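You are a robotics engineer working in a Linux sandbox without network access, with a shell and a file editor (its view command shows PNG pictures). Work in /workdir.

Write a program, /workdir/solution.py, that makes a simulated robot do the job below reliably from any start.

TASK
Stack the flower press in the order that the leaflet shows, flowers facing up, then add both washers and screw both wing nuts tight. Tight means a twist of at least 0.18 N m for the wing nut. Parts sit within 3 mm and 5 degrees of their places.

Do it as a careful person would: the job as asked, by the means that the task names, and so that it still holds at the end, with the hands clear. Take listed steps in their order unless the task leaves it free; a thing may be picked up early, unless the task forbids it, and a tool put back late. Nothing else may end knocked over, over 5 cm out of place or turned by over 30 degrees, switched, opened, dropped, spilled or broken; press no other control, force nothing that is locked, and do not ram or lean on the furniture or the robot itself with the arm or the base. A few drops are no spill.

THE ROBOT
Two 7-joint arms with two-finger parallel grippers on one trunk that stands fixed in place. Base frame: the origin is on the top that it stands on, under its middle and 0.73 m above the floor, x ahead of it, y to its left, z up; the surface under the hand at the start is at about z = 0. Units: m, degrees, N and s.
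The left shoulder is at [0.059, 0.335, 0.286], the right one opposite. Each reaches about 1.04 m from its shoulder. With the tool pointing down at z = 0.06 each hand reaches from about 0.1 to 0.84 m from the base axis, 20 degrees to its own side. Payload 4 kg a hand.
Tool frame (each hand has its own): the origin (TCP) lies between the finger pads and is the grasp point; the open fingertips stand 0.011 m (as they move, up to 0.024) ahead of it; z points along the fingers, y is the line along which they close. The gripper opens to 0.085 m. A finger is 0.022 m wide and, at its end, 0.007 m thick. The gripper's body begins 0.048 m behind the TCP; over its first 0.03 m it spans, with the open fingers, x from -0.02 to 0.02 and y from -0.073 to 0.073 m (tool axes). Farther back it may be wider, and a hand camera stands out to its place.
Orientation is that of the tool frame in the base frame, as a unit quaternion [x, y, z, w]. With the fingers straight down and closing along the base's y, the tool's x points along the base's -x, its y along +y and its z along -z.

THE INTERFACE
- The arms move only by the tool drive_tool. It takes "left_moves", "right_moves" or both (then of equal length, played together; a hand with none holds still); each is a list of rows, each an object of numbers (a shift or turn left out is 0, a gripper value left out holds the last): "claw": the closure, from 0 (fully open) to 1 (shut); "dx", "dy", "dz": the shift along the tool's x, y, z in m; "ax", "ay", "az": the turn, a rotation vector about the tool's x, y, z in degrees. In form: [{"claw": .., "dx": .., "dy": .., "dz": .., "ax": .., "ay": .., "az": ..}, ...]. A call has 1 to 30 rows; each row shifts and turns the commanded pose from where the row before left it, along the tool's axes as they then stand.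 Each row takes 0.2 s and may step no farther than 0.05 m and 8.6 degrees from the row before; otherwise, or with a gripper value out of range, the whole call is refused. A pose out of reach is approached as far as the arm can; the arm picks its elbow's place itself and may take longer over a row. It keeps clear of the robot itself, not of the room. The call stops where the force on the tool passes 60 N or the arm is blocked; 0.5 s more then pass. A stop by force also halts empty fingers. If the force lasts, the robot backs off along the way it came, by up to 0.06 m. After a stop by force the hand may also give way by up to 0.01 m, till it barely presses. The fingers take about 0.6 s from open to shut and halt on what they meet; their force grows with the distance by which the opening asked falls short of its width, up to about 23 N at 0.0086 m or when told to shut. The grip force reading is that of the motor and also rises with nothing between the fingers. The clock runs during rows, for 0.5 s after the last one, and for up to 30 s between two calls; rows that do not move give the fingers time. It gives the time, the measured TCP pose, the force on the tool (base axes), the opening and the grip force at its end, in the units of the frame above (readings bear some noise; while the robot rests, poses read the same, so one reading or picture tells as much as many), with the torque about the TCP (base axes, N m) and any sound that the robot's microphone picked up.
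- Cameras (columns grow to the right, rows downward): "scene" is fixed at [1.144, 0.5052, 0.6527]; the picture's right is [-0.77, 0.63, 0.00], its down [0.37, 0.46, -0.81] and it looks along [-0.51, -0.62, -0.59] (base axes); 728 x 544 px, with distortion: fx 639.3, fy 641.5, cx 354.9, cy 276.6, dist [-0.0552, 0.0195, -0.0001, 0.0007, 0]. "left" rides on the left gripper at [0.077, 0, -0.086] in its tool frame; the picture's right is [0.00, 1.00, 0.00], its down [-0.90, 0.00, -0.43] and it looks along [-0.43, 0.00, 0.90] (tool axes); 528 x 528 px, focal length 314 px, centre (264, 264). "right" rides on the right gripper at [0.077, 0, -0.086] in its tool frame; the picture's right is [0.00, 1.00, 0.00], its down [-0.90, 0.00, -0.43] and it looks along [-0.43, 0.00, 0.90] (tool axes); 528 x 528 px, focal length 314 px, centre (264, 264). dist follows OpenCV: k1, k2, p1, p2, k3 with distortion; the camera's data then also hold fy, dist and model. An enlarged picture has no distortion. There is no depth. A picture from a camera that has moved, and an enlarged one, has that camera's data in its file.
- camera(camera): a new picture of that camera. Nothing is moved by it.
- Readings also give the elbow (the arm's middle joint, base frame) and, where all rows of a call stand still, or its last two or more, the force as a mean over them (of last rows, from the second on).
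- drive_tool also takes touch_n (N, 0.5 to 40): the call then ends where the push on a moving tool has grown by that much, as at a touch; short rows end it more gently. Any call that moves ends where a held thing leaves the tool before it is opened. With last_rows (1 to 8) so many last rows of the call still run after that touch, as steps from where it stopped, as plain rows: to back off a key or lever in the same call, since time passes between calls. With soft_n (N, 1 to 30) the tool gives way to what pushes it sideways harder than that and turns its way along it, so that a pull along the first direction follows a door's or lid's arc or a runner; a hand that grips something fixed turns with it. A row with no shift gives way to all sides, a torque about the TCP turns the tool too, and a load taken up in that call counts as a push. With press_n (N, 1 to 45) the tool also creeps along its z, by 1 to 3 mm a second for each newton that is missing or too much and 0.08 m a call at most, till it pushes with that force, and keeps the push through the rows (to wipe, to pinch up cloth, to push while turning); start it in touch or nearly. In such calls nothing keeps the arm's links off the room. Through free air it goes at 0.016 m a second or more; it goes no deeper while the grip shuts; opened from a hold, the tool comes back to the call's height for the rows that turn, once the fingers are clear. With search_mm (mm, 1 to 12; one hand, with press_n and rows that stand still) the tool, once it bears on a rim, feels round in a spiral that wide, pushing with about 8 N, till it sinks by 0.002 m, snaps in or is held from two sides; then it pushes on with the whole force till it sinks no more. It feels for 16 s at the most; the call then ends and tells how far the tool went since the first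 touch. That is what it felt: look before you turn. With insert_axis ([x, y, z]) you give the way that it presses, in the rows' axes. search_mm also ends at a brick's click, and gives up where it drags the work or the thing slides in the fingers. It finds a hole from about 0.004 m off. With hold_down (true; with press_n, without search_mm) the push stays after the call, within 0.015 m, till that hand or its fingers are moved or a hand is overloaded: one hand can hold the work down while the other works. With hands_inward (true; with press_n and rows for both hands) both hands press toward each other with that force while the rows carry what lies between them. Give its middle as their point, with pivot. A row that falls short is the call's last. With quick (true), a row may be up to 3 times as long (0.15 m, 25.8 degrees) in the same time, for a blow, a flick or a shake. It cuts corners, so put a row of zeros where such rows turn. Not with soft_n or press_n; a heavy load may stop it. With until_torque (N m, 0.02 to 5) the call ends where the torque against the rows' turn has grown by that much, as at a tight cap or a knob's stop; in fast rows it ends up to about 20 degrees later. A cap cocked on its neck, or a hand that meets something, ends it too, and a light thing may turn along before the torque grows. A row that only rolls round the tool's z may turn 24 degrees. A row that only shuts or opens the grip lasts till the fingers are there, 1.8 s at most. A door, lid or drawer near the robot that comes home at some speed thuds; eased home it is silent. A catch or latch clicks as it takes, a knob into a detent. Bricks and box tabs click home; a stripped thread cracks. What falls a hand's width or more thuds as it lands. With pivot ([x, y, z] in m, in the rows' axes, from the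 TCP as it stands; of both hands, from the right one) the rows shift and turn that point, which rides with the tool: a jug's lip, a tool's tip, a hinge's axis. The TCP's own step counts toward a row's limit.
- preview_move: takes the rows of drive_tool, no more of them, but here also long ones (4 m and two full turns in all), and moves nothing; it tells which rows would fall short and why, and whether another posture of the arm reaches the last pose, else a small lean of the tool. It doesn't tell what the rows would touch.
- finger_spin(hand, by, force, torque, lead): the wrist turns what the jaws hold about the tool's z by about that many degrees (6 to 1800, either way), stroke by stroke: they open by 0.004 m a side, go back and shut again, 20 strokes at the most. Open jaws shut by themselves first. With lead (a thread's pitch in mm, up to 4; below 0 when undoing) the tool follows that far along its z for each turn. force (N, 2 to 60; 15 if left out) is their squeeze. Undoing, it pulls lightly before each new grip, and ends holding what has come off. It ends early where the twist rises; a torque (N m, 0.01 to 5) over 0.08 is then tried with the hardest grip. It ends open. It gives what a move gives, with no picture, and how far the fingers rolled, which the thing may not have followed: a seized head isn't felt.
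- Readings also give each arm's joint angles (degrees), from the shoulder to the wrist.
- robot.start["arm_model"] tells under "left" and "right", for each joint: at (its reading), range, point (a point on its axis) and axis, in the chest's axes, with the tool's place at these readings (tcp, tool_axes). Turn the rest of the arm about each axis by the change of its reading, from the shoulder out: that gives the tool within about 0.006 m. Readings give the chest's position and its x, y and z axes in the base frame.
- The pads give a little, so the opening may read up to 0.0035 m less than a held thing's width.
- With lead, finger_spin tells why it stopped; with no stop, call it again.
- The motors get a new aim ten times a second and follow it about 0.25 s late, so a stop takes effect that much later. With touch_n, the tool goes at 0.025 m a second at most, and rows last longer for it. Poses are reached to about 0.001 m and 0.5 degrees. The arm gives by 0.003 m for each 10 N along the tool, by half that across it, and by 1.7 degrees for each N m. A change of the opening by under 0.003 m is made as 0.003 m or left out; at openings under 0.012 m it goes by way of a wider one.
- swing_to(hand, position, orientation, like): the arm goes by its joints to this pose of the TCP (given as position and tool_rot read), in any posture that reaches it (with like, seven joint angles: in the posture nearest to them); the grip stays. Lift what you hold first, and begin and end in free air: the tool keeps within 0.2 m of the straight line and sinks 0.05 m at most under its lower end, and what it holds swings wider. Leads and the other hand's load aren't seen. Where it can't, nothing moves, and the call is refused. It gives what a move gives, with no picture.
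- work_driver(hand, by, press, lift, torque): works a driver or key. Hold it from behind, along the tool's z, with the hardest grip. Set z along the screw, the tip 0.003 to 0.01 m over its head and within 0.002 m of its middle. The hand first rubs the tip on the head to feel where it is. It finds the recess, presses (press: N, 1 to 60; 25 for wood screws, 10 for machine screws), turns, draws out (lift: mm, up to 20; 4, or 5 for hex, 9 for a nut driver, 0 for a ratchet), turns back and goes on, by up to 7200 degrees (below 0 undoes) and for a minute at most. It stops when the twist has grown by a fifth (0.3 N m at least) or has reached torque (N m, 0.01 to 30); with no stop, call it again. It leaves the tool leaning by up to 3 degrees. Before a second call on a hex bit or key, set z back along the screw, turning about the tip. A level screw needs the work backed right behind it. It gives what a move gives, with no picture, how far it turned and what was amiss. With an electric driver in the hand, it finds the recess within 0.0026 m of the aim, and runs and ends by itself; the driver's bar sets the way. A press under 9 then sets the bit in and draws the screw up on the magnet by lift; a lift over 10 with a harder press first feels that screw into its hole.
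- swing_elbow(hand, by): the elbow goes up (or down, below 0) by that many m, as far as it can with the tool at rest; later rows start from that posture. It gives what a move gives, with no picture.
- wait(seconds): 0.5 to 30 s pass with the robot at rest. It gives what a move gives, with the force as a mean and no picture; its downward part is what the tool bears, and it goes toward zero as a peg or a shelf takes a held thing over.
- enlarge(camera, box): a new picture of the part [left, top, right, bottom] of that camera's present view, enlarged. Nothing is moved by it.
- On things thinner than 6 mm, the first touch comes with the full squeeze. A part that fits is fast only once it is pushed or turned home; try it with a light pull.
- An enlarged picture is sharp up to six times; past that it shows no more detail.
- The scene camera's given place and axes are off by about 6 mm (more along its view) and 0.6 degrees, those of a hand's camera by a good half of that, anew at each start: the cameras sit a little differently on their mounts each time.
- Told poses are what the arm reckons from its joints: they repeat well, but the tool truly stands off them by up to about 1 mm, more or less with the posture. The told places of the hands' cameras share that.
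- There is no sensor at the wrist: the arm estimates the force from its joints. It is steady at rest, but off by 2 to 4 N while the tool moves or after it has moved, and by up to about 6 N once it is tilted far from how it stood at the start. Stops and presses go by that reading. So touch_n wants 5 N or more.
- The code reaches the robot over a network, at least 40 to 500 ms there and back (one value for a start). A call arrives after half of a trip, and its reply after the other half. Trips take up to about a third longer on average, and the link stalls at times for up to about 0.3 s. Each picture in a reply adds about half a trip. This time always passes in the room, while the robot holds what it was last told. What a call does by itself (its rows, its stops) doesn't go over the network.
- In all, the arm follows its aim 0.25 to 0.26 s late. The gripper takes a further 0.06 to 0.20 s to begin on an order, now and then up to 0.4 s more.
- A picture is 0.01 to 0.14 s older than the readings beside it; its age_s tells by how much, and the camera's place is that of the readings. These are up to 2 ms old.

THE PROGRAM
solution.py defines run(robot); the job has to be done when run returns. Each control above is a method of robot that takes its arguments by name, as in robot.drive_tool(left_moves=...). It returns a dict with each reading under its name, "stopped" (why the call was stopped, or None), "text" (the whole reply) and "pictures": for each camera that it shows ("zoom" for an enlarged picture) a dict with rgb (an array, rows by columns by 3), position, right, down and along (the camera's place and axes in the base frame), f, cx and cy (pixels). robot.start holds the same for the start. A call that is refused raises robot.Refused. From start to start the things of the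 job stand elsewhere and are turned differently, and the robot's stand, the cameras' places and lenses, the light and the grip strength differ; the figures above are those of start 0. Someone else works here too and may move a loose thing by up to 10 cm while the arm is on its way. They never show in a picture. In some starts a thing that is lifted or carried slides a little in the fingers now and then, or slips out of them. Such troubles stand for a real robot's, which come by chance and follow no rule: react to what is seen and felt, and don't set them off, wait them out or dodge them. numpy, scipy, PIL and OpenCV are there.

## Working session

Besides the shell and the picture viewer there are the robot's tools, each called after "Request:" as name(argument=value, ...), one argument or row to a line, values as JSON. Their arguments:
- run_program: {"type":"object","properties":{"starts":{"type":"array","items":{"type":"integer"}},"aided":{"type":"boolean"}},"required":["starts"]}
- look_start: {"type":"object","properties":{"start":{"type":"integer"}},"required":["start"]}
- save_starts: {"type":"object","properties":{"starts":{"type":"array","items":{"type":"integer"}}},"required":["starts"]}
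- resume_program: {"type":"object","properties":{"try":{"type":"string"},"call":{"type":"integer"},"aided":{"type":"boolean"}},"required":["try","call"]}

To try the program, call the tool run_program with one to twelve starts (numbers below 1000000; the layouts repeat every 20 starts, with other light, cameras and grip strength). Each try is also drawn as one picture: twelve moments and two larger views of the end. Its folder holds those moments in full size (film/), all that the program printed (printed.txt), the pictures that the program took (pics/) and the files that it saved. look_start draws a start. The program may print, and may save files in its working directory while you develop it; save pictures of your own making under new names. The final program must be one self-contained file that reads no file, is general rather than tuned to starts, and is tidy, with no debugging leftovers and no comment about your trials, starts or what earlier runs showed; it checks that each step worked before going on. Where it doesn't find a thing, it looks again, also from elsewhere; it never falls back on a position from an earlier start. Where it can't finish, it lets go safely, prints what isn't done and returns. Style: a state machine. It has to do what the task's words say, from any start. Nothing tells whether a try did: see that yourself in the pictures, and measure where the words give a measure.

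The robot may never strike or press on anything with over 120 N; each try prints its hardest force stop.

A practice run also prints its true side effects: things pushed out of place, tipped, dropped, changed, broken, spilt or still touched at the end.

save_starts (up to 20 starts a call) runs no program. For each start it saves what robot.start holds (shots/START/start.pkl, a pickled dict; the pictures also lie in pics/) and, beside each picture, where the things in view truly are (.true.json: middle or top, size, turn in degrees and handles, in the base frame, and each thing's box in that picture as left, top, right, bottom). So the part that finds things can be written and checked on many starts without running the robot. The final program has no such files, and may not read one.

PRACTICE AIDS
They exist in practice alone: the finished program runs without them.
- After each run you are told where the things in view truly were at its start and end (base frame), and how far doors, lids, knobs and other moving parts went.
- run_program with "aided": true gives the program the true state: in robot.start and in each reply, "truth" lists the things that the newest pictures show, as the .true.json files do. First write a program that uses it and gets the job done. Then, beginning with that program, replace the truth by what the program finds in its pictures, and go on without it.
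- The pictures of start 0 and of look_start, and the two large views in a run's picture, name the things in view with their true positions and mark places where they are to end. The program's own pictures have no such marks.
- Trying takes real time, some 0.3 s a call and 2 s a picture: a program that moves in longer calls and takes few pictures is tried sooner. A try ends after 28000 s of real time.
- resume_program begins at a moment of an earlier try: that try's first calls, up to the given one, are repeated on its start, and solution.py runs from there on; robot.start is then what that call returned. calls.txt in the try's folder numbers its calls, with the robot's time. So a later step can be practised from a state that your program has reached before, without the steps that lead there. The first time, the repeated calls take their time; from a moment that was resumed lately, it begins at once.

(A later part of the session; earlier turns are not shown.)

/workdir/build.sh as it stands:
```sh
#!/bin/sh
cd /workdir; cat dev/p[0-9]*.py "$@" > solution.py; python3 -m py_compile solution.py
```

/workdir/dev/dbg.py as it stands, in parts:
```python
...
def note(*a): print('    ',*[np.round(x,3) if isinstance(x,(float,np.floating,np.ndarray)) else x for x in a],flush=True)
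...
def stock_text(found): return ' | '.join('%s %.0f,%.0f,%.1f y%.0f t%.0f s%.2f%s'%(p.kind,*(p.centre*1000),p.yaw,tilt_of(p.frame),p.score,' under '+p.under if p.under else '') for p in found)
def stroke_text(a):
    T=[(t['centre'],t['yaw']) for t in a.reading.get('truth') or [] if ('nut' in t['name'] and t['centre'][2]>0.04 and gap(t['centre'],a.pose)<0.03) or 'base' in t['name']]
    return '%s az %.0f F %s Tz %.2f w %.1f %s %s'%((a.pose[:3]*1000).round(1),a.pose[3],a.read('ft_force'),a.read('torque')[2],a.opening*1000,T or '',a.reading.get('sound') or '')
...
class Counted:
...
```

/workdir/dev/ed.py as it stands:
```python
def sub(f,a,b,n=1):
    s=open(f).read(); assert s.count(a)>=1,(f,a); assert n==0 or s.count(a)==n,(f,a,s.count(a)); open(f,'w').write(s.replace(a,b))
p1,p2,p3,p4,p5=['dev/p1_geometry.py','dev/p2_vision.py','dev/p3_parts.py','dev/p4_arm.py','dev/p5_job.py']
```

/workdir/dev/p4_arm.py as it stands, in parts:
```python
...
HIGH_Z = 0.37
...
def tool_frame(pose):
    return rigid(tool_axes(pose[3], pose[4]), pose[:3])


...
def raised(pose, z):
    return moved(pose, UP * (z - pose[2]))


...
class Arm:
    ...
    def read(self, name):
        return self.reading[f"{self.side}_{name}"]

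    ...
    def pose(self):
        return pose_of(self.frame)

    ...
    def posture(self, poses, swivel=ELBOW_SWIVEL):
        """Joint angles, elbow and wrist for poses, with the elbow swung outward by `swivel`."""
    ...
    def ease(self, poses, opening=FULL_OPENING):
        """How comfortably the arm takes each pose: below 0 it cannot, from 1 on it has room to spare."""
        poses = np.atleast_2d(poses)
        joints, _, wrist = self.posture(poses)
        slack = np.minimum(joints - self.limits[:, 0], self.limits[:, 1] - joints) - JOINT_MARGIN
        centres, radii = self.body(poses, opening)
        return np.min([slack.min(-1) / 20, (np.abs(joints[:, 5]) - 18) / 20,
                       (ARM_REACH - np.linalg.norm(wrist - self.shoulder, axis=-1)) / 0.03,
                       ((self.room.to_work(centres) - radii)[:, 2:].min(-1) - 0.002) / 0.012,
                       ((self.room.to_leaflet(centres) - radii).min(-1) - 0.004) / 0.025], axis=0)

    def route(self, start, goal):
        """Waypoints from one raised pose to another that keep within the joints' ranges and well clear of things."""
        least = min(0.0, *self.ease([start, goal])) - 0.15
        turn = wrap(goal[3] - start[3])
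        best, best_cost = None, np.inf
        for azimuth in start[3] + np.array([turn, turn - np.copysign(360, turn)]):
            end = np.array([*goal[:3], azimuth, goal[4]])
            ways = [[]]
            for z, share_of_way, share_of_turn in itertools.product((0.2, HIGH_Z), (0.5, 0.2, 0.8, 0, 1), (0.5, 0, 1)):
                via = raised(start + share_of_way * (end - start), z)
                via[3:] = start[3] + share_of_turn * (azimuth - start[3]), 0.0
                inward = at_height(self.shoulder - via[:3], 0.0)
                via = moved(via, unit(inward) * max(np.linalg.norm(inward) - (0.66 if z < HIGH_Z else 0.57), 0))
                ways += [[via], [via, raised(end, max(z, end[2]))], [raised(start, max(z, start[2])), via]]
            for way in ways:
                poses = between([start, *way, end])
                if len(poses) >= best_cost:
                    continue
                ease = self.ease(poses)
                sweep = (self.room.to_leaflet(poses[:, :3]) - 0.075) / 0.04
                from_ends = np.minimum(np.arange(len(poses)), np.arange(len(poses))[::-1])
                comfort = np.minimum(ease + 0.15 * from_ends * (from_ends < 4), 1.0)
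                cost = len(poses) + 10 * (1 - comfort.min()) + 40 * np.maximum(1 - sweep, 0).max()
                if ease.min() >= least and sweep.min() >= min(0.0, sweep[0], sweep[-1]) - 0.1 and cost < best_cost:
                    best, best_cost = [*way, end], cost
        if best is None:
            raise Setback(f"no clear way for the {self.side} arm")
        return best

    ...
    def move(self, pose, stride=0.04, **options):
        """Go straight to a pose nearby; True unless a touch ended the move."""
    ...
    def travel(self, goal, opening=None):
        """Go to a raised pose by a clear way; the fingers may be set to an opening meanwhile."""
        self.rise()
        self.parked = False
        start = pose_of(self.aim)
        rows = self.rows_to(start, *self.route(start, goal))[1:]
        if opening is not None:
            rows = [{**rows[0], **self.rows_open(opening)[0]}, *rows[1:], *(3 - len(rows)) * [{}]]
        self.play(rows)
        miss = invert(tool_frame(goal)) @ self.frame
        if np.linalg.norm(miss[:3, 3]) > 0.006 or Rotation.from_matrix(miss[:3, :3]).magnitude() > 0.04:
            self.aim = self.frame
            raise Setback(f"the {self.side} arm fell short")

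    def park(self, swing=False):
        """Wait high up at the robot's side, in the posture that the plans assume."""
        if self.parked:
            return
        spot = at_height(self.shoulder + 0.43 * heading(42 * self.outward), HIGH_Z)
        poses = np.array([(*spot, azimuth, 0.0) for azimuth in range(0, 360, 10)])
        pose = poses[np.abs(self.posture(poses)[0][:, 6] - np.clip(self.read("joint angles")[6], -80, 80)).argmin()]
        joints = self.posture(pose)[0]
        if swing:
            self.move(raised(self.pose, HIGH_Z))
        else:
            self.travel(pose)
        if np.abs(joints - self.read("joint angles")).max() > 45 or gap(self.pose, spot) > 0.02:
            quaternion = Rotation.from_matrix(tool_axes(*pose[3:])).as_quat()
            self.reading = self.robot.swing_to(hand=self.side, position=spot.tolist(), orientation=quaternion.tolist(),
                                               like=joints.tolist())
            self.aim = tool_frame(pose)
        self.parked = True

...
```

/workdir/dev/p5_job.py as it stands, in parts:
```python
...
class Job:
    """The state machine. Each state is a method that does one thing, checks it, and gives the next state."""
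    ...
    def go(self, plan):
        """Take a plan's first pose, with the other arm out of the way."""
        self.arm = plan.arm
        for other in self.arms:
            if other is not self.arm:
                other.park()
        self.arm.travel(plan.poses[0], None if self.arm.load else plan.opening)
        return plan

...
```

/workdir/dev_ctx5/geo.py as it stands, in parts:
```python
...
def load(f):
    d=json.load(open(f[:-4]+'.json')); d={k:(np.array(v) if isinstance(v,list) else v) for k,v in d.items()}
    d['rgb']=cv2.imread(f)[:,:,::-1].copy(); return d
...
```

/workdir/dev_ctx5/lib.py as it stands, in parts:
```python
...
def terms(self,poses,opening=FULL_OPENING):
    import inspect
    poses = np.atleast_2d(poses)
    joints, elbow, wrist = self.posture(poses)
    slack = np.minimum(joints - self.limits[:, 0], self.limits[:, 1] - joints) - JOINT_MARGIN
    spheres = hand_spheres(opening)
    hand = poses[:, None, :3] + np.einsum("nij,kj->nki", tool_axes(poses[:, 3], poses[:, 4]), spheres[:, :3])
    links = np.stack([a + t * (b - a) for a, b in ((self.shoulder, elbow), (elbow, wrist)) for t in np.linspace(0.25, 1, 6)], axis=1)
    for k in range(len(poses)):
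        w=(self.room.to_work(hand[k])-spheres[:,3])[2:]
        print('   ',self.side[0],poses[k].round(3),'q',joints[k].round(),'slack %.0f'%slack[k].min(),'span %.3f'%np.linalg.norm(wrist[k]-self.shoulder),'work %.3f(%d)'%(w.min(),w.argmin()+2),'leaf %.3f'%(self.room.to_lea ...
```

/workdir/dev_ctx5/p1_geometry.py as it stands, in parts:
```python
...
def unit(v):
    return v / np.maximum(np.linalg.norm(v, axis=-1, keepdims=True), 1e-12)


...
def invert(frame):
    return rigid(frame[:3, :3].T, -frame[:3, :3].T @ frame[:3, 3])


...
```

Request:
run_program(
  starts=[6],
  aided=true,
)

```text
start 6: the program ran to its end; ended at 70 s after 48 calls; force stops 0; side effects: none; picture: runs/023_start6/film.png
truly, at the start (base frame, m): press base middle [0.442, 0.018, 0.041], turned 135.0 degrees; cardboard spacer middle [0.723, -0.083, 0.017], turned 133.0 degrees; fern blotter middle [0.281, 0.239, 0.016], turned 136.0 degrees; cardboard spacer middle [0.221, 0.178, 0.017], turned 134.0 degrees; poppy blotter middle [0.663, -0.143, 0.016], turned 133.0 degrees; cardboard spacer middle [0.603, -0.203, 0.017], turned 136.0 degrees; marigold blotter middle [0.161, 0.118, 0.016], turned 134.0 degrees; cardboard spacer middle [0.341, 0.299, 0.017], turned 133.0 degrees; lavender blotter middle [0.543, -0.264, 0.016], turned 136.0 degrees; cardboard spacer middle [0.532, 0.108, 0.017], turned 134.0 degrees; press lid middle [0.352, -0.073, 0.021], turned 135.0 degrees; washer middle [0.58, -0.035, 0.016], turned 135.0 degrees; washer middle [0.389, 0.155, 0.016], turned 135.0 degrees; wing nut middle [0.477, -0.093, 0.015], turned -88.0 degrees; wing nut middle [0.241, 0.003, 0.015], turned 173.0 degrees; blue project board middle [0.442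, 0.018, 0.008], turned 135.0 degrees
truly, at the end (base frame, m): press base middle [0.442, 0.018, 0.041], turned 135.0 degrees; cardboard spacer middle [0.723, -0.083, 0.017], turned 133.0 degrees; fern blotter middle [0.281, 0.239, 0.016], turned 136.0 degrees; cardboard spacer middle [0.221, 0.178, 0.017], turned 134.0 degrees; poppy blotter middle [0.663, -0.143, 0.016], turned 133.0 degrees; cardboard spacer middle [0.603, -0.203, 0.017], turned 136.0 degrees; marigold blotter middle [0.161, 0.118, 0.016], turned 134.0 degrees; cardboard spacer middle [0.341, 0.299, 0.017], turned 133.0 degrees; lavender blotter middle [0.543, -0.264, 0.016], turned 136.0 degrees; cardboard spacer middle [0.532, 0.108, 0.017], turned 134.0 degrees; press lid middle [0.352, -0.073, 0.021], turned 135.0 degrees; washer middle [0.58, -0.035, 0.016], turned 135.0 degrees; washer middle [0.389, 0.155, 0.016], turned 135.0 degrees; wing nut middle [0.477, -0.093, 0.015], turned -88.0 degrees; wing nut middle [0.241, 0.003, 0.015], turned 173.0 degrees; yellow t-shirt middle [0.648, -0.479, 0.033], its own corners (two of the hem, then the upper outer ends) [[0.603, -0.501, 0.001], [0.652, -0.458, 0.001], [0.696, -0.407, 0.001], [0.63, -0.552, 0.001]], the middle of its top edge [0.676, -0.447, 0.04], 18% lying open
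599,-202,19.7 y138 t2 s1.59
> calibrate ('spacer', 0) t 19.3 n 9 cpu 4
     bolts [5.025 7.884] 127.558 135.205
     bolts [ 1.432 -3.977] 128.485 135.171
     bolts [-4.415 -1.837] 127.348 135.119
     bolts [-3.139  4.701] 128.448 135.085
     calibrated right [-1.871 -0.13  -6.553] [0.432 0.025 0.027] 0.167 8 [0.441 0.018] 135.119
> calibrate ('spacer', 0) t 37.0 n 25 cpu 5
Setback: the right arm fell short.
> recover ('spacer', 0) t 42.8 n 26 cpu 5
> locate_press ('spacer', 0) t 43.7 n 27 cpu 5
     plan left [   0.441    0.018    0.258 -134.       0.   ] 0.703
Setback: the right arm fell short.
> recover ('spacer', 0) t 44.8 n 28 cpu 5
> locate_press ('spacer', 0) t 45.7 n 29 cpu 5
     plan left [   0.441    0.018    0.258 -134.       0.   ] 1.024
Setback: the right arm fell short.
> recover ('spacer', 0) t 46.6 n 30 cpu 5
> locate_press ('spacer', 0) t 47.5 n 31 cpu 5
     plan left [ 0.441  0.018  0.258 46.     0.   ] 1.285
Setback: the right arm fell short.
> recover ('spacer', 0) t 48.8 n 32 cpu 5
> locate_press ('spacer', 0) t 49.7 n 33 cpu 5
     plan left [ 0.441  0.018  0.258 46.     0.   ] 1.688
Setback: the right arm fell short.
> recover ('spacer', 0) t 50.8 n 34 cpu 5
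> locate_press ('spacer', 0) t 51.7 n 35 cpu 5
     plan left [   0.441    0.018    0.258 -134.       0.   ] 0.865
Setback: the right arm fell short.
> recover ('spacer', 0) t 52.6 n 36 cpu 5
> locate_press ('spacer', 0) t 53.5 n 37 cpu 5
     plan left [  0.441   0.018   0.258 196.      0.   ] 0.899
Setback: the right arm fell short.
> recover ('spacer', 0) t 54.7 n 38 cpu 5
> locate_press ('spacer', 0) t 55.6 n 39 cpu 5
     plan right [ 0.441  0.018  0.258 46.     0.   ] 1.033
Setback: the right arm fell short.
> recover ('spacer', 0) t 59.5 n 40 cpu 5
> locate_press ('spacer', 0) t 60.4 n 41 cpu 5
     plan left [ 0.441  0.018  0.258 46.     0.   ] 0.925
Setback: the right arm fell short.
> recover ('spacer', 0) t 64.5 n 42 cpu 5
> locate_press ('spacer', 0) t 65.4 n 43 cpu 5
     plan left [   0.441    0.018    0.258 -134.       0.   ] 0.886
Setback: the right arm fell short.
> recover ('spacer', 0) t 66.5 n 44 cpu 6
> locate_press ('spacer', 0) t 67.3 n 45 cpu 6
     plan left [   0.441    0.018    0.258 -134.       0.   ] 1.017
Setback: the right arm fell short.
> finish ('spacer', 0) t 68.2 n 46 cpu 6
Setback: the right arm fell short.
Not done: add spacer, add fern, add poppy, add marigold, add lavender, add lid, add washer, add washer, tighten nut 1, tighten nut 2
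```

```bash
cd /workdir && head -12 runs/023_start6/printed.txt | cut -c1-250; sed -n 20,32p runs/023_start6/calls.txt; ls runs/023_start6 runs/023_start6/film
```

```text
> find_workplace  t 0 n 0 cpu 0
> read_leaflet  t 11.0 n 5 cpu 2
     plan right [ 0.273 -0.173  0.381 49.005  0.   ] 0.7
     leaflet [ -7.84   -9.363 -12.967] [ 0.304 -0.132 -0.002] 139.815 0.988
     board [0.45  0.015 0.008] 136.0 ['spacer', 'fern', 'spacer', 'poppy', 'spacer', 'marigold', 'spacer', 'lavender', 'spacer', 'lid']
> locate_press ('spacer', 0) t 15.8 n 7 cpu 2
     plan right [ 0.45   0.015  0.258 46.     0.   ] 0.699
     press [0.439 0.013 0.013] 135.11
     stock spacer 529,104,13.0 y134 t2 s1.89 | lid 349,-76,22.7 y135 t0 s1.89 | spacer 599,-202,19.7 y138 t2 s1.59
> calibrate ('spacer', 0) t 19.3 n 9 cpu 4
     bolts [5.025 7.884] 127.558 135.205
     bolts [ 1.432 -3.977] 128.485 135.171
20 33.7 s enlarge
21 34.0 s enlarge
22 37.0 s drive_tool
23 37.2 s camera
24 37.5 s enlarge
25 37.8 s enlarge
26 42.8 s drive_tool
27 43.7 s drive_tool
28 44.8 s drive_tool
29 45.7 s drive_tool
30 46.6 s drive_tool
31 47.5 s drive_tool
32 48.8 s drive_tool
runs/023_start6:
calls.txt
film
film.png
pics
printed.txt
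solution.py

runs/023_start6/film:
00_0s.png
01_5s.png
02_11s.png
03_11s.png
04_19s.png
05_26s.png
06_43s.png
07_49s.png
08_55s.png
09_60s.png
10_66s.png
11_70s.png
```

View /workdir/runs/023_start6/film.png

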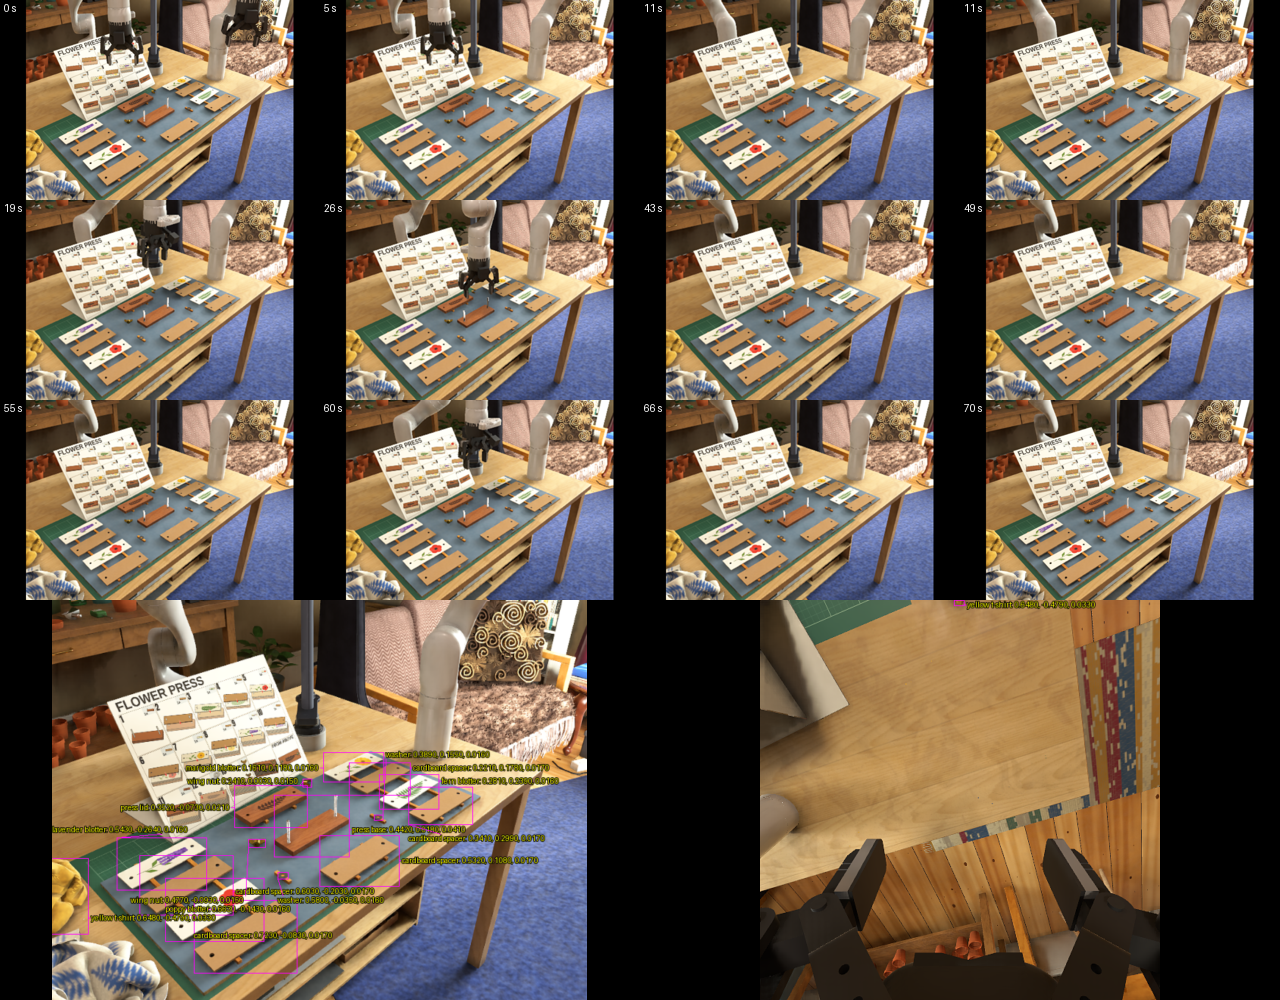

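```bash
cd /workdir && python - <<'E'
exec(open('dev/ed.py').read())
sub(p4,'''        miss = invert(tool_frame(goal)) @ self.frame
        if np.linalg.norm(miss[:3, 3]) > 0.006 or Rotation.from_matrix(miss[:3, :3]).magnitude() > 0.04:
''','''        miss = invert(tool_frame(goal)) @ self.frame
        note(posture_text(self))
        if np.linalg.norm(miss[:3, 3]) > 0.006 or Rotation.from_matrix(miss[:3, :3]).magnitude() > 0.04:
            note('SHORT', goal, self.pose, self.reading['text'][:700])
''')
sub('dev/dbg.py','''def stroke_text(a):''','''def posture_text(a):
    q=np.array(a.read('joint angles')); S=np.arange(-90,91,2.)
    s=S[np.argmin([np.linalg.norm(a.posture(a.pose,x)[1]-a.read('elbow')) for x in S])]
    return 'q %s %s swivel %d'%(a.side[0],q.round().astype(int).tolist(),s)
def stroke_text(a):''')
E
cat > /tmp/x.py <<'E'
def run(robot):
    global MOST_SETBACKS
    MOST_SETBACKS=4
    job=Job(Counted(robot)); job.take_plate=job.finish; job.run(job.next_step)
E
./build.sh dev/dbg.py /tmp/x.py; python - <<'E'
import pickle
s=pickle.load(open('/workdir/shots/6/start.pkl','rb'))
for k in ('left','right'): print(s['arm_model'][k]['range'], s[k+'_joint angles'], s[k+'_position'])
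E
```

```text
[[-175.0, 175.0], [-126.0, 126.0], [-175.0, 175.0], [2.0, 145.0], [-175.0, 175.0], [-117.0, 117.0], [-175.0, 175.0]] [-46.8, 25.2, -72.9, 90.4, 24.3, 82.4, 152.2] [0.445, 0.3118, 0.321]
[[-175.0, 175.0], [-126.0, 126.0], [-175.0, 175.0], [2.0, 145.0], [-175.0, 175.0], [-117.0, 117.0], [-175.0, 175.0]] [11.3, 24.8, -28.3, 88.3, 12.1, 70.0, 138.5] [0.4483, -0.1005, 0.2533]
```

Request:
run_program(
  starts=[6],
)

```text
start 6: the program ran to its end; ended at 53 s after 36 calls; force stops 0; side effects: none; picture: runs/024_start6/film.png
truly, at the start (base frame, m): press base middle [0.442, 0.018, 0.041], turned 135.0 degrees; cardboard spacer middle [0.723, -0.083, 0.017], turned 133.0 degrees; fern blotter middle [0.281, 0.239, 0.016], turned 136.0 degrees; cardboard spacer middle [0.221, 0.178, 0.017], turned 134.0 degrees; poppy blotter middle [0.663, -0.143, 0.016], turned 133.0 degrees; cardboard spacer middle [0.603, -0.203, 0.017], turned 136.0 degrees; marigold blotter middle [0.161, 0.118, 0.016], turned 134.0 degrees; cardboard spacer middle [0.341, 0.299, 0.017], turned 133.0 degrees; lavender blotter middle [0.543, -0.264, 0.016], turned 136.0 degrees; cardboard spacer middle [0.532, 0.108, 0.017], turned 134.0 degrees; press lid middle [0.352, -0.073, 0.021], turned 135.0 degrees; washer middle [0.58, -0.035, 0.016], turned 135.0 degrees; washer middle [0.389, 0.155, 0.016], turned 135.0 degrees; wing nut middle [0.477, -0.093, 0.015], turned -88.0 degrees; wing nut middle [0.241, 0.003, 0.015], turned 173.0 degrees; blue project board middle [0.442, 0.018, 0.008], turned 135.0 degrees
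truly, at the end (base frame, m): press base middle [0.442, 0.018, 0.041], turned 135.0 degrees; cardboard spacer middle [0.723, -0.083, 0.017], turned 133.0 degrees; fern blotter middle [0.281, 0.239, 0.016], turned 136.0 degrees; cardboard spacer middle [0.221, 0.178, 0.017], turned 134.0 degrees; poppy blotter middle [0.663, -0.143, 0.016], turned 133.0 degrees; cardboard spacer middle [0.603, -0.203, 0.017], turned 136.0 degrees; marigold blotter middle [0.161, 0.118, 0.016], turned 134.0 degrees; cardboard spacer middle [0.341, 0.299, 0.017], turned 133.0 degrees; lavender blotter middle [0.543, -0.264, 0.016], turned 136.0 degrees; cardboard spacer middle [0.532, 0.108, 0.017], turned 134.0 degrees; press lid middle [0.352, -0.073, 0.021], turned 135.0 degrees; washer middle [0.58, -0.035, 0.016], turned 135.0 degrees; washer middle [0.389, 0.155, 0.016], turned 135.0 degrees; wing nut middle [0.477, -0.093, 0.015], turned -88.0 degrees; wing nut middle [0.241, 0.003, 0.015], turned 173.0 degrees; yellow t-shirt middle [0.648, -0.479, 0.033], its own corners (two of the hem, then the upper outer ends) [[0.603, -0.501, 0.001], [0.652, -0.458, 0.001], [0.696, -0.407, 0.001], [0.63, -0.552, 0.001]], the middle of its top edge [0.676, -0.447, 0.04], 18% lying open
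0.3862, -0.6071, 0.374]
right_tool_rot: [0.887, -0.461, 0.016, 0.008]
right_ft_force: [1.3, 1.1, 0.7]
right_torque: [-0.06, 0.21, 0.06]
right_gripper_width: 0.0851
right_grip_force: 0.1
right_joint angles: [-175.3, -39.4, -83.3, 76.3, -41.7, 102.9, 26.5]
right_elbow: [0.3298, -0.297, 0.6072]
right hand out of reach, approached as far as the arm can: row 2 (row 2: joint 1 at i
Setback: the right arm fell short.
> recover ('spacer', 0) t 48.9 n 32 cpu 5
> locate_press ('spacer', 0) t 49.8 n 33 cpu 5
     plan left [ 0.441  0.018  0.258 46.     0.   ] 1.688
     q r [-176, -34, -92, 76, -35, 98, 31] swivel -52
     SHORT [  0.381  -0.623   0.37  350.      0.   ] [  0.386  -0.608   0.375 -45.037   2.07 ] clock: 51.0
left_position: [0.3756, 0.6215, 0.3699]
left_tool_rot: [0.907, -0.422, 0.0, 0.0]
left_ft_force: [-0.6, -1.0, -0.6]
left_torque: [0.23, -0.15, 0.09]
left_gripper_width: 0.0851
left_grip_force: 0.1
left_joint angles: [-66.5, 19.2, -34.9, 75.2, 10.8, 88.9, 82.8]
left_elbow: [0.1081, 0.456, 0.6841]
right_position: [0.3856, -0.6083, 0.3747]
right_tool_rot: [0.924, -0.383, 0.015, 0.011]
right_ft_force: [-0.8, 0.0, 0.0]
right_torque: [0.05, -0.19, 0.15]
right_gripper_width: 0.0851
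right_grip_force: 0.0
right_joint angles: [-175.5, -33.8, -92.4, 76.1, -35.0, 98.2, 30.6]
right_elbow: [0.298, -0.299, 0.632]
right hand out of reach, approached as far as the arm can: row 2 (row 2: joint 1 at
Setback: the right arm fell short.
> finish ('spacer', 0) t 51.0 n 34 cpu 5
     q r [-175, -34, -92, 76, -35, 98, 35] swivel -52
     SHORT [ 0.381 -0.623  0.37   0.     0.   ] [  0.386  -0.608   0.374 -40.877   2.426] clock: 52.8
left_position: [0.3756, 0.6214, 0.37]
left_tool_rot: [0.907, -0.422, 0.0, 0.0]
left_ft_force: [-0.6, -1.0, -0.6]
left_torque: [0.24, -0.15, 0.08]
left_gripper_width: 0.0851
left_grip_force: 0.1
left_joint angles: [-66.5, 19.2, -34.9, 75.2, 10.8, 88.8, 82.8]
left_elbow: [0.1081, 0.456, 0.6841]
right_position: [0.3864, -0.6084, 0.3743]
right_tool_rot: [0.937, -0.349, 0.017, 0.015]
right_ft_force: [-0.5, -0.1, 0.4]
right_torque: [0.03, -0.05, 0.11]
right_gripper_width: 0.0851
right_grip_force: 0.1
right_joint angles: [-175.0, -34.0, -91.8, 76.4, -35.2, 97.8, 34.9]
right_elbow: [0.2989, -0.297, 0.6311]
right hand out of reach, approached as far as the arm can: row 1 (row 1: joint 1 a
Setback: the right arm fell short.
Not done: add spacer, add fern, add poppy, add marigold, add lavender, add lid, add washer, add washer, tighten nut 1, tighten nut 2
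```

```bash
cd /workdir && grep -E ' q |^>|plan' runs/024_start6/printed.txt | head -30; cat runs/024_start6/calls.txt | head -8
```

```text
> find_workplace  t 0 n 0 cpu 0
> read_leaflet  t 11.0 n 5 cpu 2
     plan right [ 0.273 -0.173  0.381 49.005  0.   ] 0.7
     q r [-58, -24, -60, 98, -20, 94, 48] swivel -42
> locate_press ('spacer', 0) t 15.8 n 7 cpu 2
     plan right [ 0.45   0.015  0.258 46.     0.   ] 0.699
     q r [-107, -47, -106, 72, -45, 91, 39] swivel -56
> calibrate ('spacer', 0) t 19.4 n 9 cpu 4
     q r [-129, -43, -156, 77, -18, 64, 176] swivel -18
     q r [-121, -39, -138, 82, -27, 69, 122] swivel -30
     q r [-104, -45, -117, 95, -43, 68, 44] swivel -44
     q r [-97, -56, -98, 83, -56, 87, -48] swivel -64
> calibrate ('spacer', 0) t 37.0 n 25 cpu 5
     q r [-175, -38, -86, 76, -39, 103, 1] swivel -60
> recover ('spacer', 0) t 43.0 n 26 cpu 5
> locate_press ('spacer', 0) t 43.9 n 27 cpu 5
     plan left [   0.441    0.018    0.258 -134.       0.   ] 0.703
     q r [-175, -35, -90, 76, -36, 100, 9] swivel -54
> recover ('spacer', 0) t 45.0 n 28 cpu 5
> locate_press ('spacer', 0) t 45.9 n 29 cpu 5
     plan left [   0.441    0.018    0.258 -134.       0.   ] 1.024
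     q r [-175, -33, -93, 76, -34, 98, 12] swivel -52
> recover ('spacer', 0) t 46.8 n 30 cpu 5
> locate_press ('spacer', 0) t 47.7 n 31 cpu 5
     plan left [ 0.441  0.018  0.258 46.     0.   ] 1.285
     q r [-175, -39, -83, 76, -42, 103, 26] swivel -62
> recover ('spacer', 0) t 48.9 n 32 cpu 5
> locate_press ('spacer', 0) t 49.8 n 33 cpu 5
     plan left [ 0.441  0.018  0.258 46.     0.   ] 1.688
     q r [-176, -34, -92, 76, -35, 98, 31] swivel -52
1 1.0 s drive_tool
2 5.5 s swing_to
3 6.7 s drive_tool
4 11.0 s swing_to
5 11.2 s camera
6 15.8 s drive_tool
7 16.0 s camera
8 19.4 s drive_tool
```

```bash
cd /workdir && python - <<'E'
exec(open('dev/ed.py').read())
sub(p4,'''        joints, _, wrist = self.posture(poses)
        slack''','''        joints, elbow, wrist = self.posture(poses)
        forward = (unit(elbow - self.shoulder) * unit((wrist - self.shoulder) * (1, 1, 0))).sum(-1)
        slack''')
sub(p4,'''(np.abs(joints[:, 5]) - 18) / 20,
''','''(np.abs(joints[:, 5]) - 18) / 20, (forward - 0.05) / 0.2,
''')
sub(p4,'''    def route(self, start, goal):''','''    def is_twisted(self):
        """Whether the arm has drifted far from the posture that the plans assume."""
        joints = self.read("joint angles")
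        elbow = self.posture(self.pose)[1]
        return joints[1] < 0 or np.abs(joints[:5]).max() > 150 or np.linalg.norm(elbow - self.read("elbow")) > 0.2

    def route(self, start, goal):''')
sub(p4,'''        if swing:
            self.move(raised(self.pose, HIGH_Z))
        else:
            self.travel(pose)
''','''        try:
            self.move(raised(self.pose, HIGH_Z)) if swing else self.travel(pose)
        except Setback:
            if self.pose[2] < HIGH_Z - 0.04:
                raise
''')
sub(p5,'''            if other is not self.arm:
''','''            if other is not self.arm or other.is_twisted():
''')
E
python /tmp/plan.py 2>&1 | cut -c1-330
```

```text
0 leaf r 0.56 look r 0.66 look l 0.64 look r 0.66 cal l 4 cal r 4
    spa r 0.33 l0 | fer l -0.20 l28 | spa r 0.10 l10 | pop r 0.33 l0 | spa r -0.32 l0 | mar r 0.33 l0 | spa r -0.43 l20 | lav r 0.33 l0 | spa l -0.65 l28 | lid r 0.19 l0 | was r 1.69 l0 | was r 1.53 l-10 | nut r 1.70 stand_nut | [-inf, np.float64(0.69)] | nut r 0.49 shift_nut | [-inf, np.float64(0.7)] cpu 3.4
1 leaf l 0.61 look r 0.67 look r 0.67 look r 0.55 cal l 4 cal r 4
    spa r 0.34 l0 | fer r 0.17 l10 | spa r 0.34 l0 | pop r -0.39 l28 | spa l 0.26 l0 | mar r -0.11 l0 | spa l 0.12 l0 | lav r 0.28 l0 | spa - -inf l0 | lid r 0.34 l0 | was r 1.68 l0 | was r 1.53 l-10 | nut r 1.70 stand_nut | [np.float64(0.62), np.float64(0.7)] | nut r 1.66 stand_nut | [np.float64(0.62), np.float64(0.7)] cpu 3.2
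2 leaf l 0.60 look r 0.70 look r 0.70 look r 0.65 cal l 4 cal r 4
    spa r 0.32 l0 | fer l 0.27 l0 | spa l 0.33 l0 | pop r 0.27 l0 | spa l 0.26 l0 | mar l -0.07 l0 | spa l 0.16 l10 | lav l -0.01 l20 | spa r 0.09 l0 | lid l -0.06 l20 | was l 1.70 l0 | was r 1.64 l0 | nut l 1.67 stand_nut | [np.float64(0.67), np.float64(0.6)] | nut r 1.61 stand_nut | [np.float64(0.68), np.float64(0.64)] cpu 3.9
3 leaf r 0.65 look r 0.65 look l 0.60 look r 0.65 cal l 4 cal r 4
    spa r 0.33 l0 | fer l -0.07 l20 | spa r 0.10 l10 | pop r 0.33 l0 | spa r -0.31 l0 | mar r 0.33 l0 | spa r -0.42 l20 | lav r 0.33 l0 | spa l -0.61 l28 | lid r 0.27 l0 | was r 1.69 l0 | was r 1.53 l-10 | nut r 1.67 stand_nut | [np.float64(-3.15), np.float64(0.7)] | nut r 0.48 shift_nut | [-inf, np.float64(0.7)] cpu 3.5
4 leaf l 0.61 look r 0.67 look r 0.67 look r 0.67 cal l 4 cal r 4
    spa r 0.34 l0 | fer r 0.34 l0 | spa r 0.34 l0 | pop r 0.34 l0 | spa l 0.26 l0 | mar r 0.28 l0 | spa l -0.01 l-10 | lav r 0.28 l0 | spa l -3.89 l-18 | lid l 0.32 l0 | was l 1.70 l0 | was r 1.64 l0 | nut l 1.70 stand_nut | [np.float64(0.68), np.float64(0.64)] | nut l 1.66 stand_nut | [np.float64(0.68), np.float64(0.64)] cpu 3.
5 leaf r 0.11 look r 0.67 look r 0.67 look r 0.67 cal l 4 cal r 4
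    spa r 0.34 l0 | fer r 0.27 l0 | spa r 0.34 l0 | pop r -0.18 l10 | spa l 0.26 l0 | mar r 0.28 l0 | spa l -0.01 l-10 | lav r 0.28 l0 | spa l -0.21 l28 | lid l 0.29 l0 | was l 1.70 l0 | was l 1.53 l-10 | nut l 1.67 stand_nut | [np.float64(0.68), np.float64(0.64)] | nut r 1.63 stand_nut | [np.float64(0.68), np.float64(0.64)] cpu
6 leaf l 0.45 look r 0.67 look r 0.67 look r 0.67 cal l 4 cal r 4
    spa l 0.26 l0 | fer l -0.17 l-18 | spa r 0.07 l0 | pop r -0.48 l10 | spa r 0.05 l0 | mar r 0.34 l0 | spa l -0.14 l-18 | lav r 0.28 l0 | spa l -3.91 l20 | lid l 0.16 l0 | was l 1.70 l0 | was l 1.57 l0 | nut l 0.48 shift_nut | [np.float64(0.68), np.float64(0.64)] | nut l 0.35 shift_nut | [np.float64(0.68), np.float64(0.64)] cp
7 leaf l 0.14 look r 0.67 look r 0.67 look r 0.67 cal l 4 cal r 4
    spa r 0.34 l0 | fer r 0.27 l0 | spa r 0.34 l0 | pop r -0.19 l10 | spa l 0.26 l0 | mar r 0.28 l0 | spa l -0.01 l-10 | lav r 0.18 l0 | spa l -0.55 l28 | lid l 0.00 l0 | was l 1.70 l0 | was l 1.70 l0 | nut l 1.67 stand_nut | [np.float64(0.67), np.float64(0.64)] | nut l 1.66 stand_nut | [np.float64(0.68), np.float64(0.64)] cpu 3
8 leaf r 0.57 look l 0.63 look l 0.56 look r 0.55 cal l 4 cal r 4
    spa r 0.34 l0 | fer r 0.17 l10 | spa r 0.34 l0 | pop r -0.21 l28 | spa l 0.26 l0 | mar r 0.28 l0 | spa l 0.11 l0 | lav r 0.28 l0 | spa l -4.13 l28 | lid l -0.14 l0 | was l 1.70 l0 | was l 1.53 l-10 | nut l 1.67 stand_nut | [np.float64(0.68), np.float64(0.64)] | nut l 0.48 shift_nut | [np.float64(0.68), np.float64(0.64)] cpu 
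9 leaf l 0.61 look r 0.67 look r 0.55 look r 0.55 cal l 4 cal r 4
    spa r 0.34 l0 | fer r 0.01 l20 | spa r 0.34 l0 | pop r -0.09 l20 | spa l 0.26 l0 | mar r 0.28 l0 | spa l -0.01 l-10 | lav r 0.28 l0 | spa l -0.78 l36 | lid r 0.23 l0 | was l 1.64 l0 | was l 1.64 l0 | nut r 1.70 stand_nut | [np.float64(0.62), np.float64(0.7)] | nut r 1.66 stand_nut | [np.float64(0.62), np.float64(0.7)] cpu 3.
10 leaf l -0.14 look r 0.67 look r 0.67 look r 0.67 cal l 4 cal r 4
    spa r 0.34 l0 | fer r 0.27 l0 | spa r 0.33 l0 | pop r -0.19 l10 | spa l 0.26 l0 | mar r 0.28 l0 | spa l -0.01 l-10 | lav r 0.24 l0 | spa r -4.11 l28 | lid r 0.22 l0 | was r 1.70 l0 | was r 1.53 l-10 | nut r 1.70 stand_nut | [np.float64(0.62), np.float64(0.7)] | nut r 1.68 stand_nut | [np.float64(0.62), np.float64(0.7)] cpu 3
11 leaf r -0.13 look r 0.67 look r 0.67 look r 0.67 cal l 4 cal r 4
    spa r 0.34 l0 | fer r 0.28 l0 | spa r 0.34 l0 | pop r -0.17 l10 | spa l 0.26 l0 | mar r 0.28 l0 | spa l -0.01 l-10 | lav r -0.24 l0 | spa r -3.98 l20 | lid r 0.13 l0 | was r 1.70 l0 | was r 1.54 l0 | nut r 1.17 stand_nut | [np.float64(0.62), np.float64(0.7)] | nut l 0.14 shift_nut | [np.float64(0.62), np.float64(0.7)] cpu 3.
12 leaf l 0.45 look r 0.67 look r 0.67 look r 0.67 cal l 4 cal r 4
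    spa r 0.34 l0 | fer r -0.08 l0 | spa r 0.34 l0 | pop r 0.34 l0 | spa l 0.26 l0 | mar r 0.28 l0 | spa l -0.01 l-10 | lav r 0.03 l0 | spa l -3.89 l-18 | lid l 0.32 l0 | was l 1.70 l0 | was l 1.62 l0 | nut r 1.63 stand_nut | [np.float64(0.68), np.float64(0.64)] | nut l 1.42 stand_nut | [np.float64(0.68), np.float64(0.64)] cpu 3
13 leaf - -inf look r 0.67 look r 0.67 look r 0.67 cal l 4 cal r 4
    spa r 0.34 l0 | fer r 0.14 l0 | spa l 0.26 l0 | pop r -0.28 l0 | spa r 0.20 l0 | mar r 0.26 l0 | spa l -0.01 l-10 | lav r 0.19 l0 | spa r -3.84 l10 | lid r -0.08 l0 | was l 1.64 l0 | was l 1.54 l0 | nut r 1.68 stand_nut | [np.float64(0.62), np.float64(0.7)] | nut r 0.25 shift_nut | [np.float64(0.62), np.float64(0.7)] cpu 4.0
14 leaf l 0.53 look r 0.67 look r 0.67 look r 0.67 cal l 4 cal r 4
    spa r 0.34 l0 | fer r 0.28 l0 | spa r 0.34 l0 | pop r -0.18 l10 | spa l 0.26 l0 | mar r 0.14 l0 | spa l -0.01 l-10 | lav r 0.28 l0 | spa r -4.00 l20 | lid r 0.32 l0 | was r 1.70 l0 | was r 1.54 l0 | nut r 1.65 stand_nut | [np.float64(0.62), np.float64(0.7)] | nut r 0.06 shift_nut | [np.float64(0.62), np.float64(0.7)] cpu 3.4
15 leaf r 0.51 look r 0.67 look r 0.67 look r 0.55 cal l 4 cal r 4
    spa r 0.34 l0 | fer r -0.05 l20 | spa r 0.34 l0 | pop r -0.29 l20 | spa l 0.26 l0 | mar r 0.28 l0 | spa l -0.01 l-10 | lav r 0.28 l0 | spa l -3.94 l20 | lid l 0.32 l0 | was l 1.70 l0 | was l 1.70 l0 | nut l 1.66 stand_nut | [np.float64(0.68), np.float64(0.64)] | nut r 1.61 stand_nut | [np.float64(0.68), np.float64(0.64)] cpu
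16 leaf l 0.45 look r 0.67 look r 0.69 look r 0.67 cal l 4 cal r 4
    spa r 0.34 l0 | fer r -0.02 l10 | spa r 0.34 l0 | pop r 0.19 l0 | spa l 0.26 l0 | mar r 0.28 l0 | spa l -0.27 l10 | lav r 0.24 l0 | spa l -0.39 l-18 | lid l 0.32 l0 | was r 1.57 l0 | was - -inf l0 | nut l 1.62 stand_nut | [np.float64(0.68), np.float64(0.64)] | nut l 1.43 stand_nut | [np.float64(0.68), np.float64(0.64)] cpu 2
17 leaf l 0.61 look r 0.67 look r 0.67 look r 0.67 cal l 4 cal r 4
    spa r 0.34 l0 | fer r 0.13 l0 | spa r 0.34 l0 | pop r 0.00 l0 | spa l 0.26 l0 | mar r 0.28 l0 | spa l -0.14 l-18 | lav r 0.28 l0 | spa r -3.78 l10 | lid r 0.34 l0 | was r 1.70 l0 | was l 1.64 l0 | nut l 1.62 stand_nut | [np.float64(0.62), np.float64(0.7)] | nut l 1.54 stand_nut | [np.float64(0.62), np.float64(0.7)] cpu 3.2
18 leaf l 0.61 look r 0.67 look r 0.67 look r 0.67 cal l 4 cal r 4
    spa r 0.34 l0 | fer r 0.34 l0 | spa r 0.34 l0 | pop r 0.34 l0 | spa r 0.34 l0 | mar r -0.02 l0 | spa r 0.34 l0 | lav r 0.34 l0 | spa l -0.21 l28 | lid r 0.26 l0 | was r 1.70 l0 | was r 1.70 l0 | nut r 1.67 stand_nut | [np.float64(0.62), np.float64(0.7)] | nut r 0.48 shift_nut | [np.float64(0.61), np.float64(0.7)] cpu 3.6
19 leaf l 0.45 look r 0.67 look r 0.69 look r 0.67 cal l 4 cal r 4
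    spa r 0.34 l0 | fer r 0.11 l0 | spa r 0.34 l0 | pop r 0.01 l0 | spa l 0.26 l0 | mar r 0.28 l0 | spa l -0.14 l-18 | lav r 0.28 l0 | spa r -0.70 l20 | lid l 0.28 l0 | was l 1.70 l0 | was r 1.60 l0 | nut l 1.68 stand_nut | [np.float64(0.68), np.float64(0.64)] | nut l 0.35 shift_nut | [np.float64(0.68), np.float64(0.64)] cpu 3.7
```

```bash
cd /workdir && ls && ls dev runs && wc -l dev/*.py && cat build.sh
```

```text
__pycache__
build.sh
dev
dev_ctx3
dev_ctx4
dev_ctx5
emb.sh
mont.py
pics
runs
shots
solution.py
start0
summ.py
t.py
v
dev:
_emb.py
base.py
dbg.py
e1.py
e2.py
e3.py
e4.py
e5.py
e6.py
e7.py
e8.py
ed.py
geo.py
lib.py
p1_geometry.py
p2_vision.py
p3_parts.py
p4_arm.py
p5_job.py

runs:
002_start0
003_start0
005_start0
006_start0
006_start1
007_start1
008_start1
009_start1
009_start10
009_start8
010_start1
011_start1
012_start1
013_start1
014_start1
015_start1
016_start1
017_start1
018_start1
019_start1
020_start1
021_start1
022_start1
023_start6
024_start6
     2 dev/_emb.py
    39 dev/base.py
    73 dev/dbg.py
    25 dev/e1.py
    33 dev/e2.py
    35 dev/e3.py
    15 dev/e4.py
    49 dev/e5.py
    37 dev/e6.py
    20 dev/e7.py
    16 dev/e8.py
     3 dev/ed.py
    20 dev/geo.py
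    42 dev/lib.py
   130 dev/p1_geometry.py
   256 dev/p2_vision.py
   457 dev/p3_parts.py
   411 dev/p4_arm.py
   832 dev/p5_job.py
  2495 total
#!/bin/sh
cd /workdir; cat dev/p[0-9]*.py "$@" > solution.py; python3 -m py_compile solution.py
```

```bash
cd /workdir && cat dev/p1*.py
```

```text
"""Assemble a flower press with a two-armed robot.

The leaflet gives the order of the sheets. Each sheet, the lid and the washers are
threaded onto the two bolts of the base; each wing nut is stood up, set on its bolt
and turned until it is tight. The file holds, in this order: geometry, vision, the
arms, and the state machine that does the job.
"""
import copy
import itertools
from collections import Counter
from dataclasses import dataclass

import cv2
import numpy as np
from scipy.optimize import least_squares
from scipy.spatial.transform import Rotation

# Sizes of the kit (m).
PLATE_SIZE = (0.160, 0.055)
HOLE_X = 0.066
HOLE_RADIUS = 0.0038
FLOWERS = ("fern", "poppy", "marigold", "lavender")
KIT = (*FLOWERS, *5 * ["spacer"], "lid")
THICKNESS = {"base": 0.014, "lid": 0.012, "spacer": 0.004, **dict.fromkeys(FLOWERS, 0.0025)}
BOARD_SIZE = (0.76, 0.33)
BOARD_Z = 0.008
RAIL_Z = 0.015
BOLT_TOP_Z = 0.074
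BOLT_RADIUS = 0.003
BOLT_FLAT_RADIUS = 0.002
BOLT_CHAMFER = 0.0012
WASHER_RADIUS = 0.009
WASHER_BORE = 0.0033
WASHER_THICKNESS = 0.0016
HUB_RADIUS = 0.0067
HUB_HEIGHT = 0.009
WING_RADIUS = 0.017
WING_TIP = 0.012
NUT_HEIGHT = 0.0186
THREAD_PITCH = 0.001
WING_OUTLINE = 0.001 * np.array([(6.7, 1.5), (9.2, 2.2), (16.5, 10.5), (16.9, 12.0), (16.2, 16.0),
                                 (14.9, 17.9), (13.0, 18.6), (9.7, 18.0), (8.6, 16.8), (5.2, 9.0)])
LEAFLET_SIZE = (0.420, 0.3035)
LEAFLET_SLOPE = np.radians(60.0)
LEAFLET_CELL = (0.0803, 0.088)
LEAFLET_TOP_ROW = 0.0765

UP = np.array([0.0, 0.0, 1.0])


class Setback(Exception):
    """A step did not work out; the state machine decides how to go on."""


# ---------------------------------------------------------------- geometry

def unit(v):
    return v / np.maximum(np.linalg.norm(v, axis=-1, keepdims=True), 1e-12)


def wrap(angle, period=360.0):
    return (angle + period / 2) % period - period / 2


def heading(angle):
    """Level unit vector at an angle (degrees) from the base's x."""
    a = np.radians(angle)
    return np.stack([np.cos(a), np.sin(a), np.zeros_like(a)], axis=-1)


def bearing(v):
    return float(np.degrees(np.arctan2(v[1], v[0])))


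def at_height(point, z):
    return np.array([point[0], point[1], z])


def gap(a, b):
    """Level distance between two points."""
    return float(np.hypot(a[0] - b[0], a[1] - b[1]))


def rigid(rotation, origin):
    frame = np.eye(4)
    frame[:3, :3], frame[:3, 3] = rotation, origin
    return frame


def level_frame(origin, yaw):
    return rigid(Rotation.from_euler("z", yaw, degrees=True).as_matrix(), origin)


def translated(frame, shift):
    return rigid(frame[:3, :3], frame[:3, 3] + shift)


def nudge(step):
    """Frame for a small shift (m) and rotation vector (radians)."""
    return rigid(cv2.Rodrigues(np.array(step[3:6], float))[0], step[:3])


def apply(frame, points):
    return np.asarray(points) @ frame[:3, :3].T + frame[:3, 3]


def invert(frame):
    return rigid(frame[:3, :3].T, -frame[:3, :3].T @ frame[:3, 3])


def tilt_of(frame):
    return float(np.degrees(np.arccos(np.clip(frame[2, 2], -1, 1))))


def box_corners(xs, ys, zs):
    return np.array(list(itertools.product(xs, ys, zs)))


def ring(radius, count, z=0.0):
    """Points on a circle about the z axis, and their outward normals."""
    normals = heading(np.arange(count) * 360.0 / count)
    return normals * radius + z * UP, normals


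def fingertip_reach(opening):
    """How far the fingertips stand ahead of the TCP; they swing forward as they close."""
    return float(np.interp(opening, [0.0, 0.017, 0.034, 0.055, 0.07, 0.085],
                           [0.0240, 0.0238, 0.0227, 0.0196, 0.0160, 0.0110]))
```

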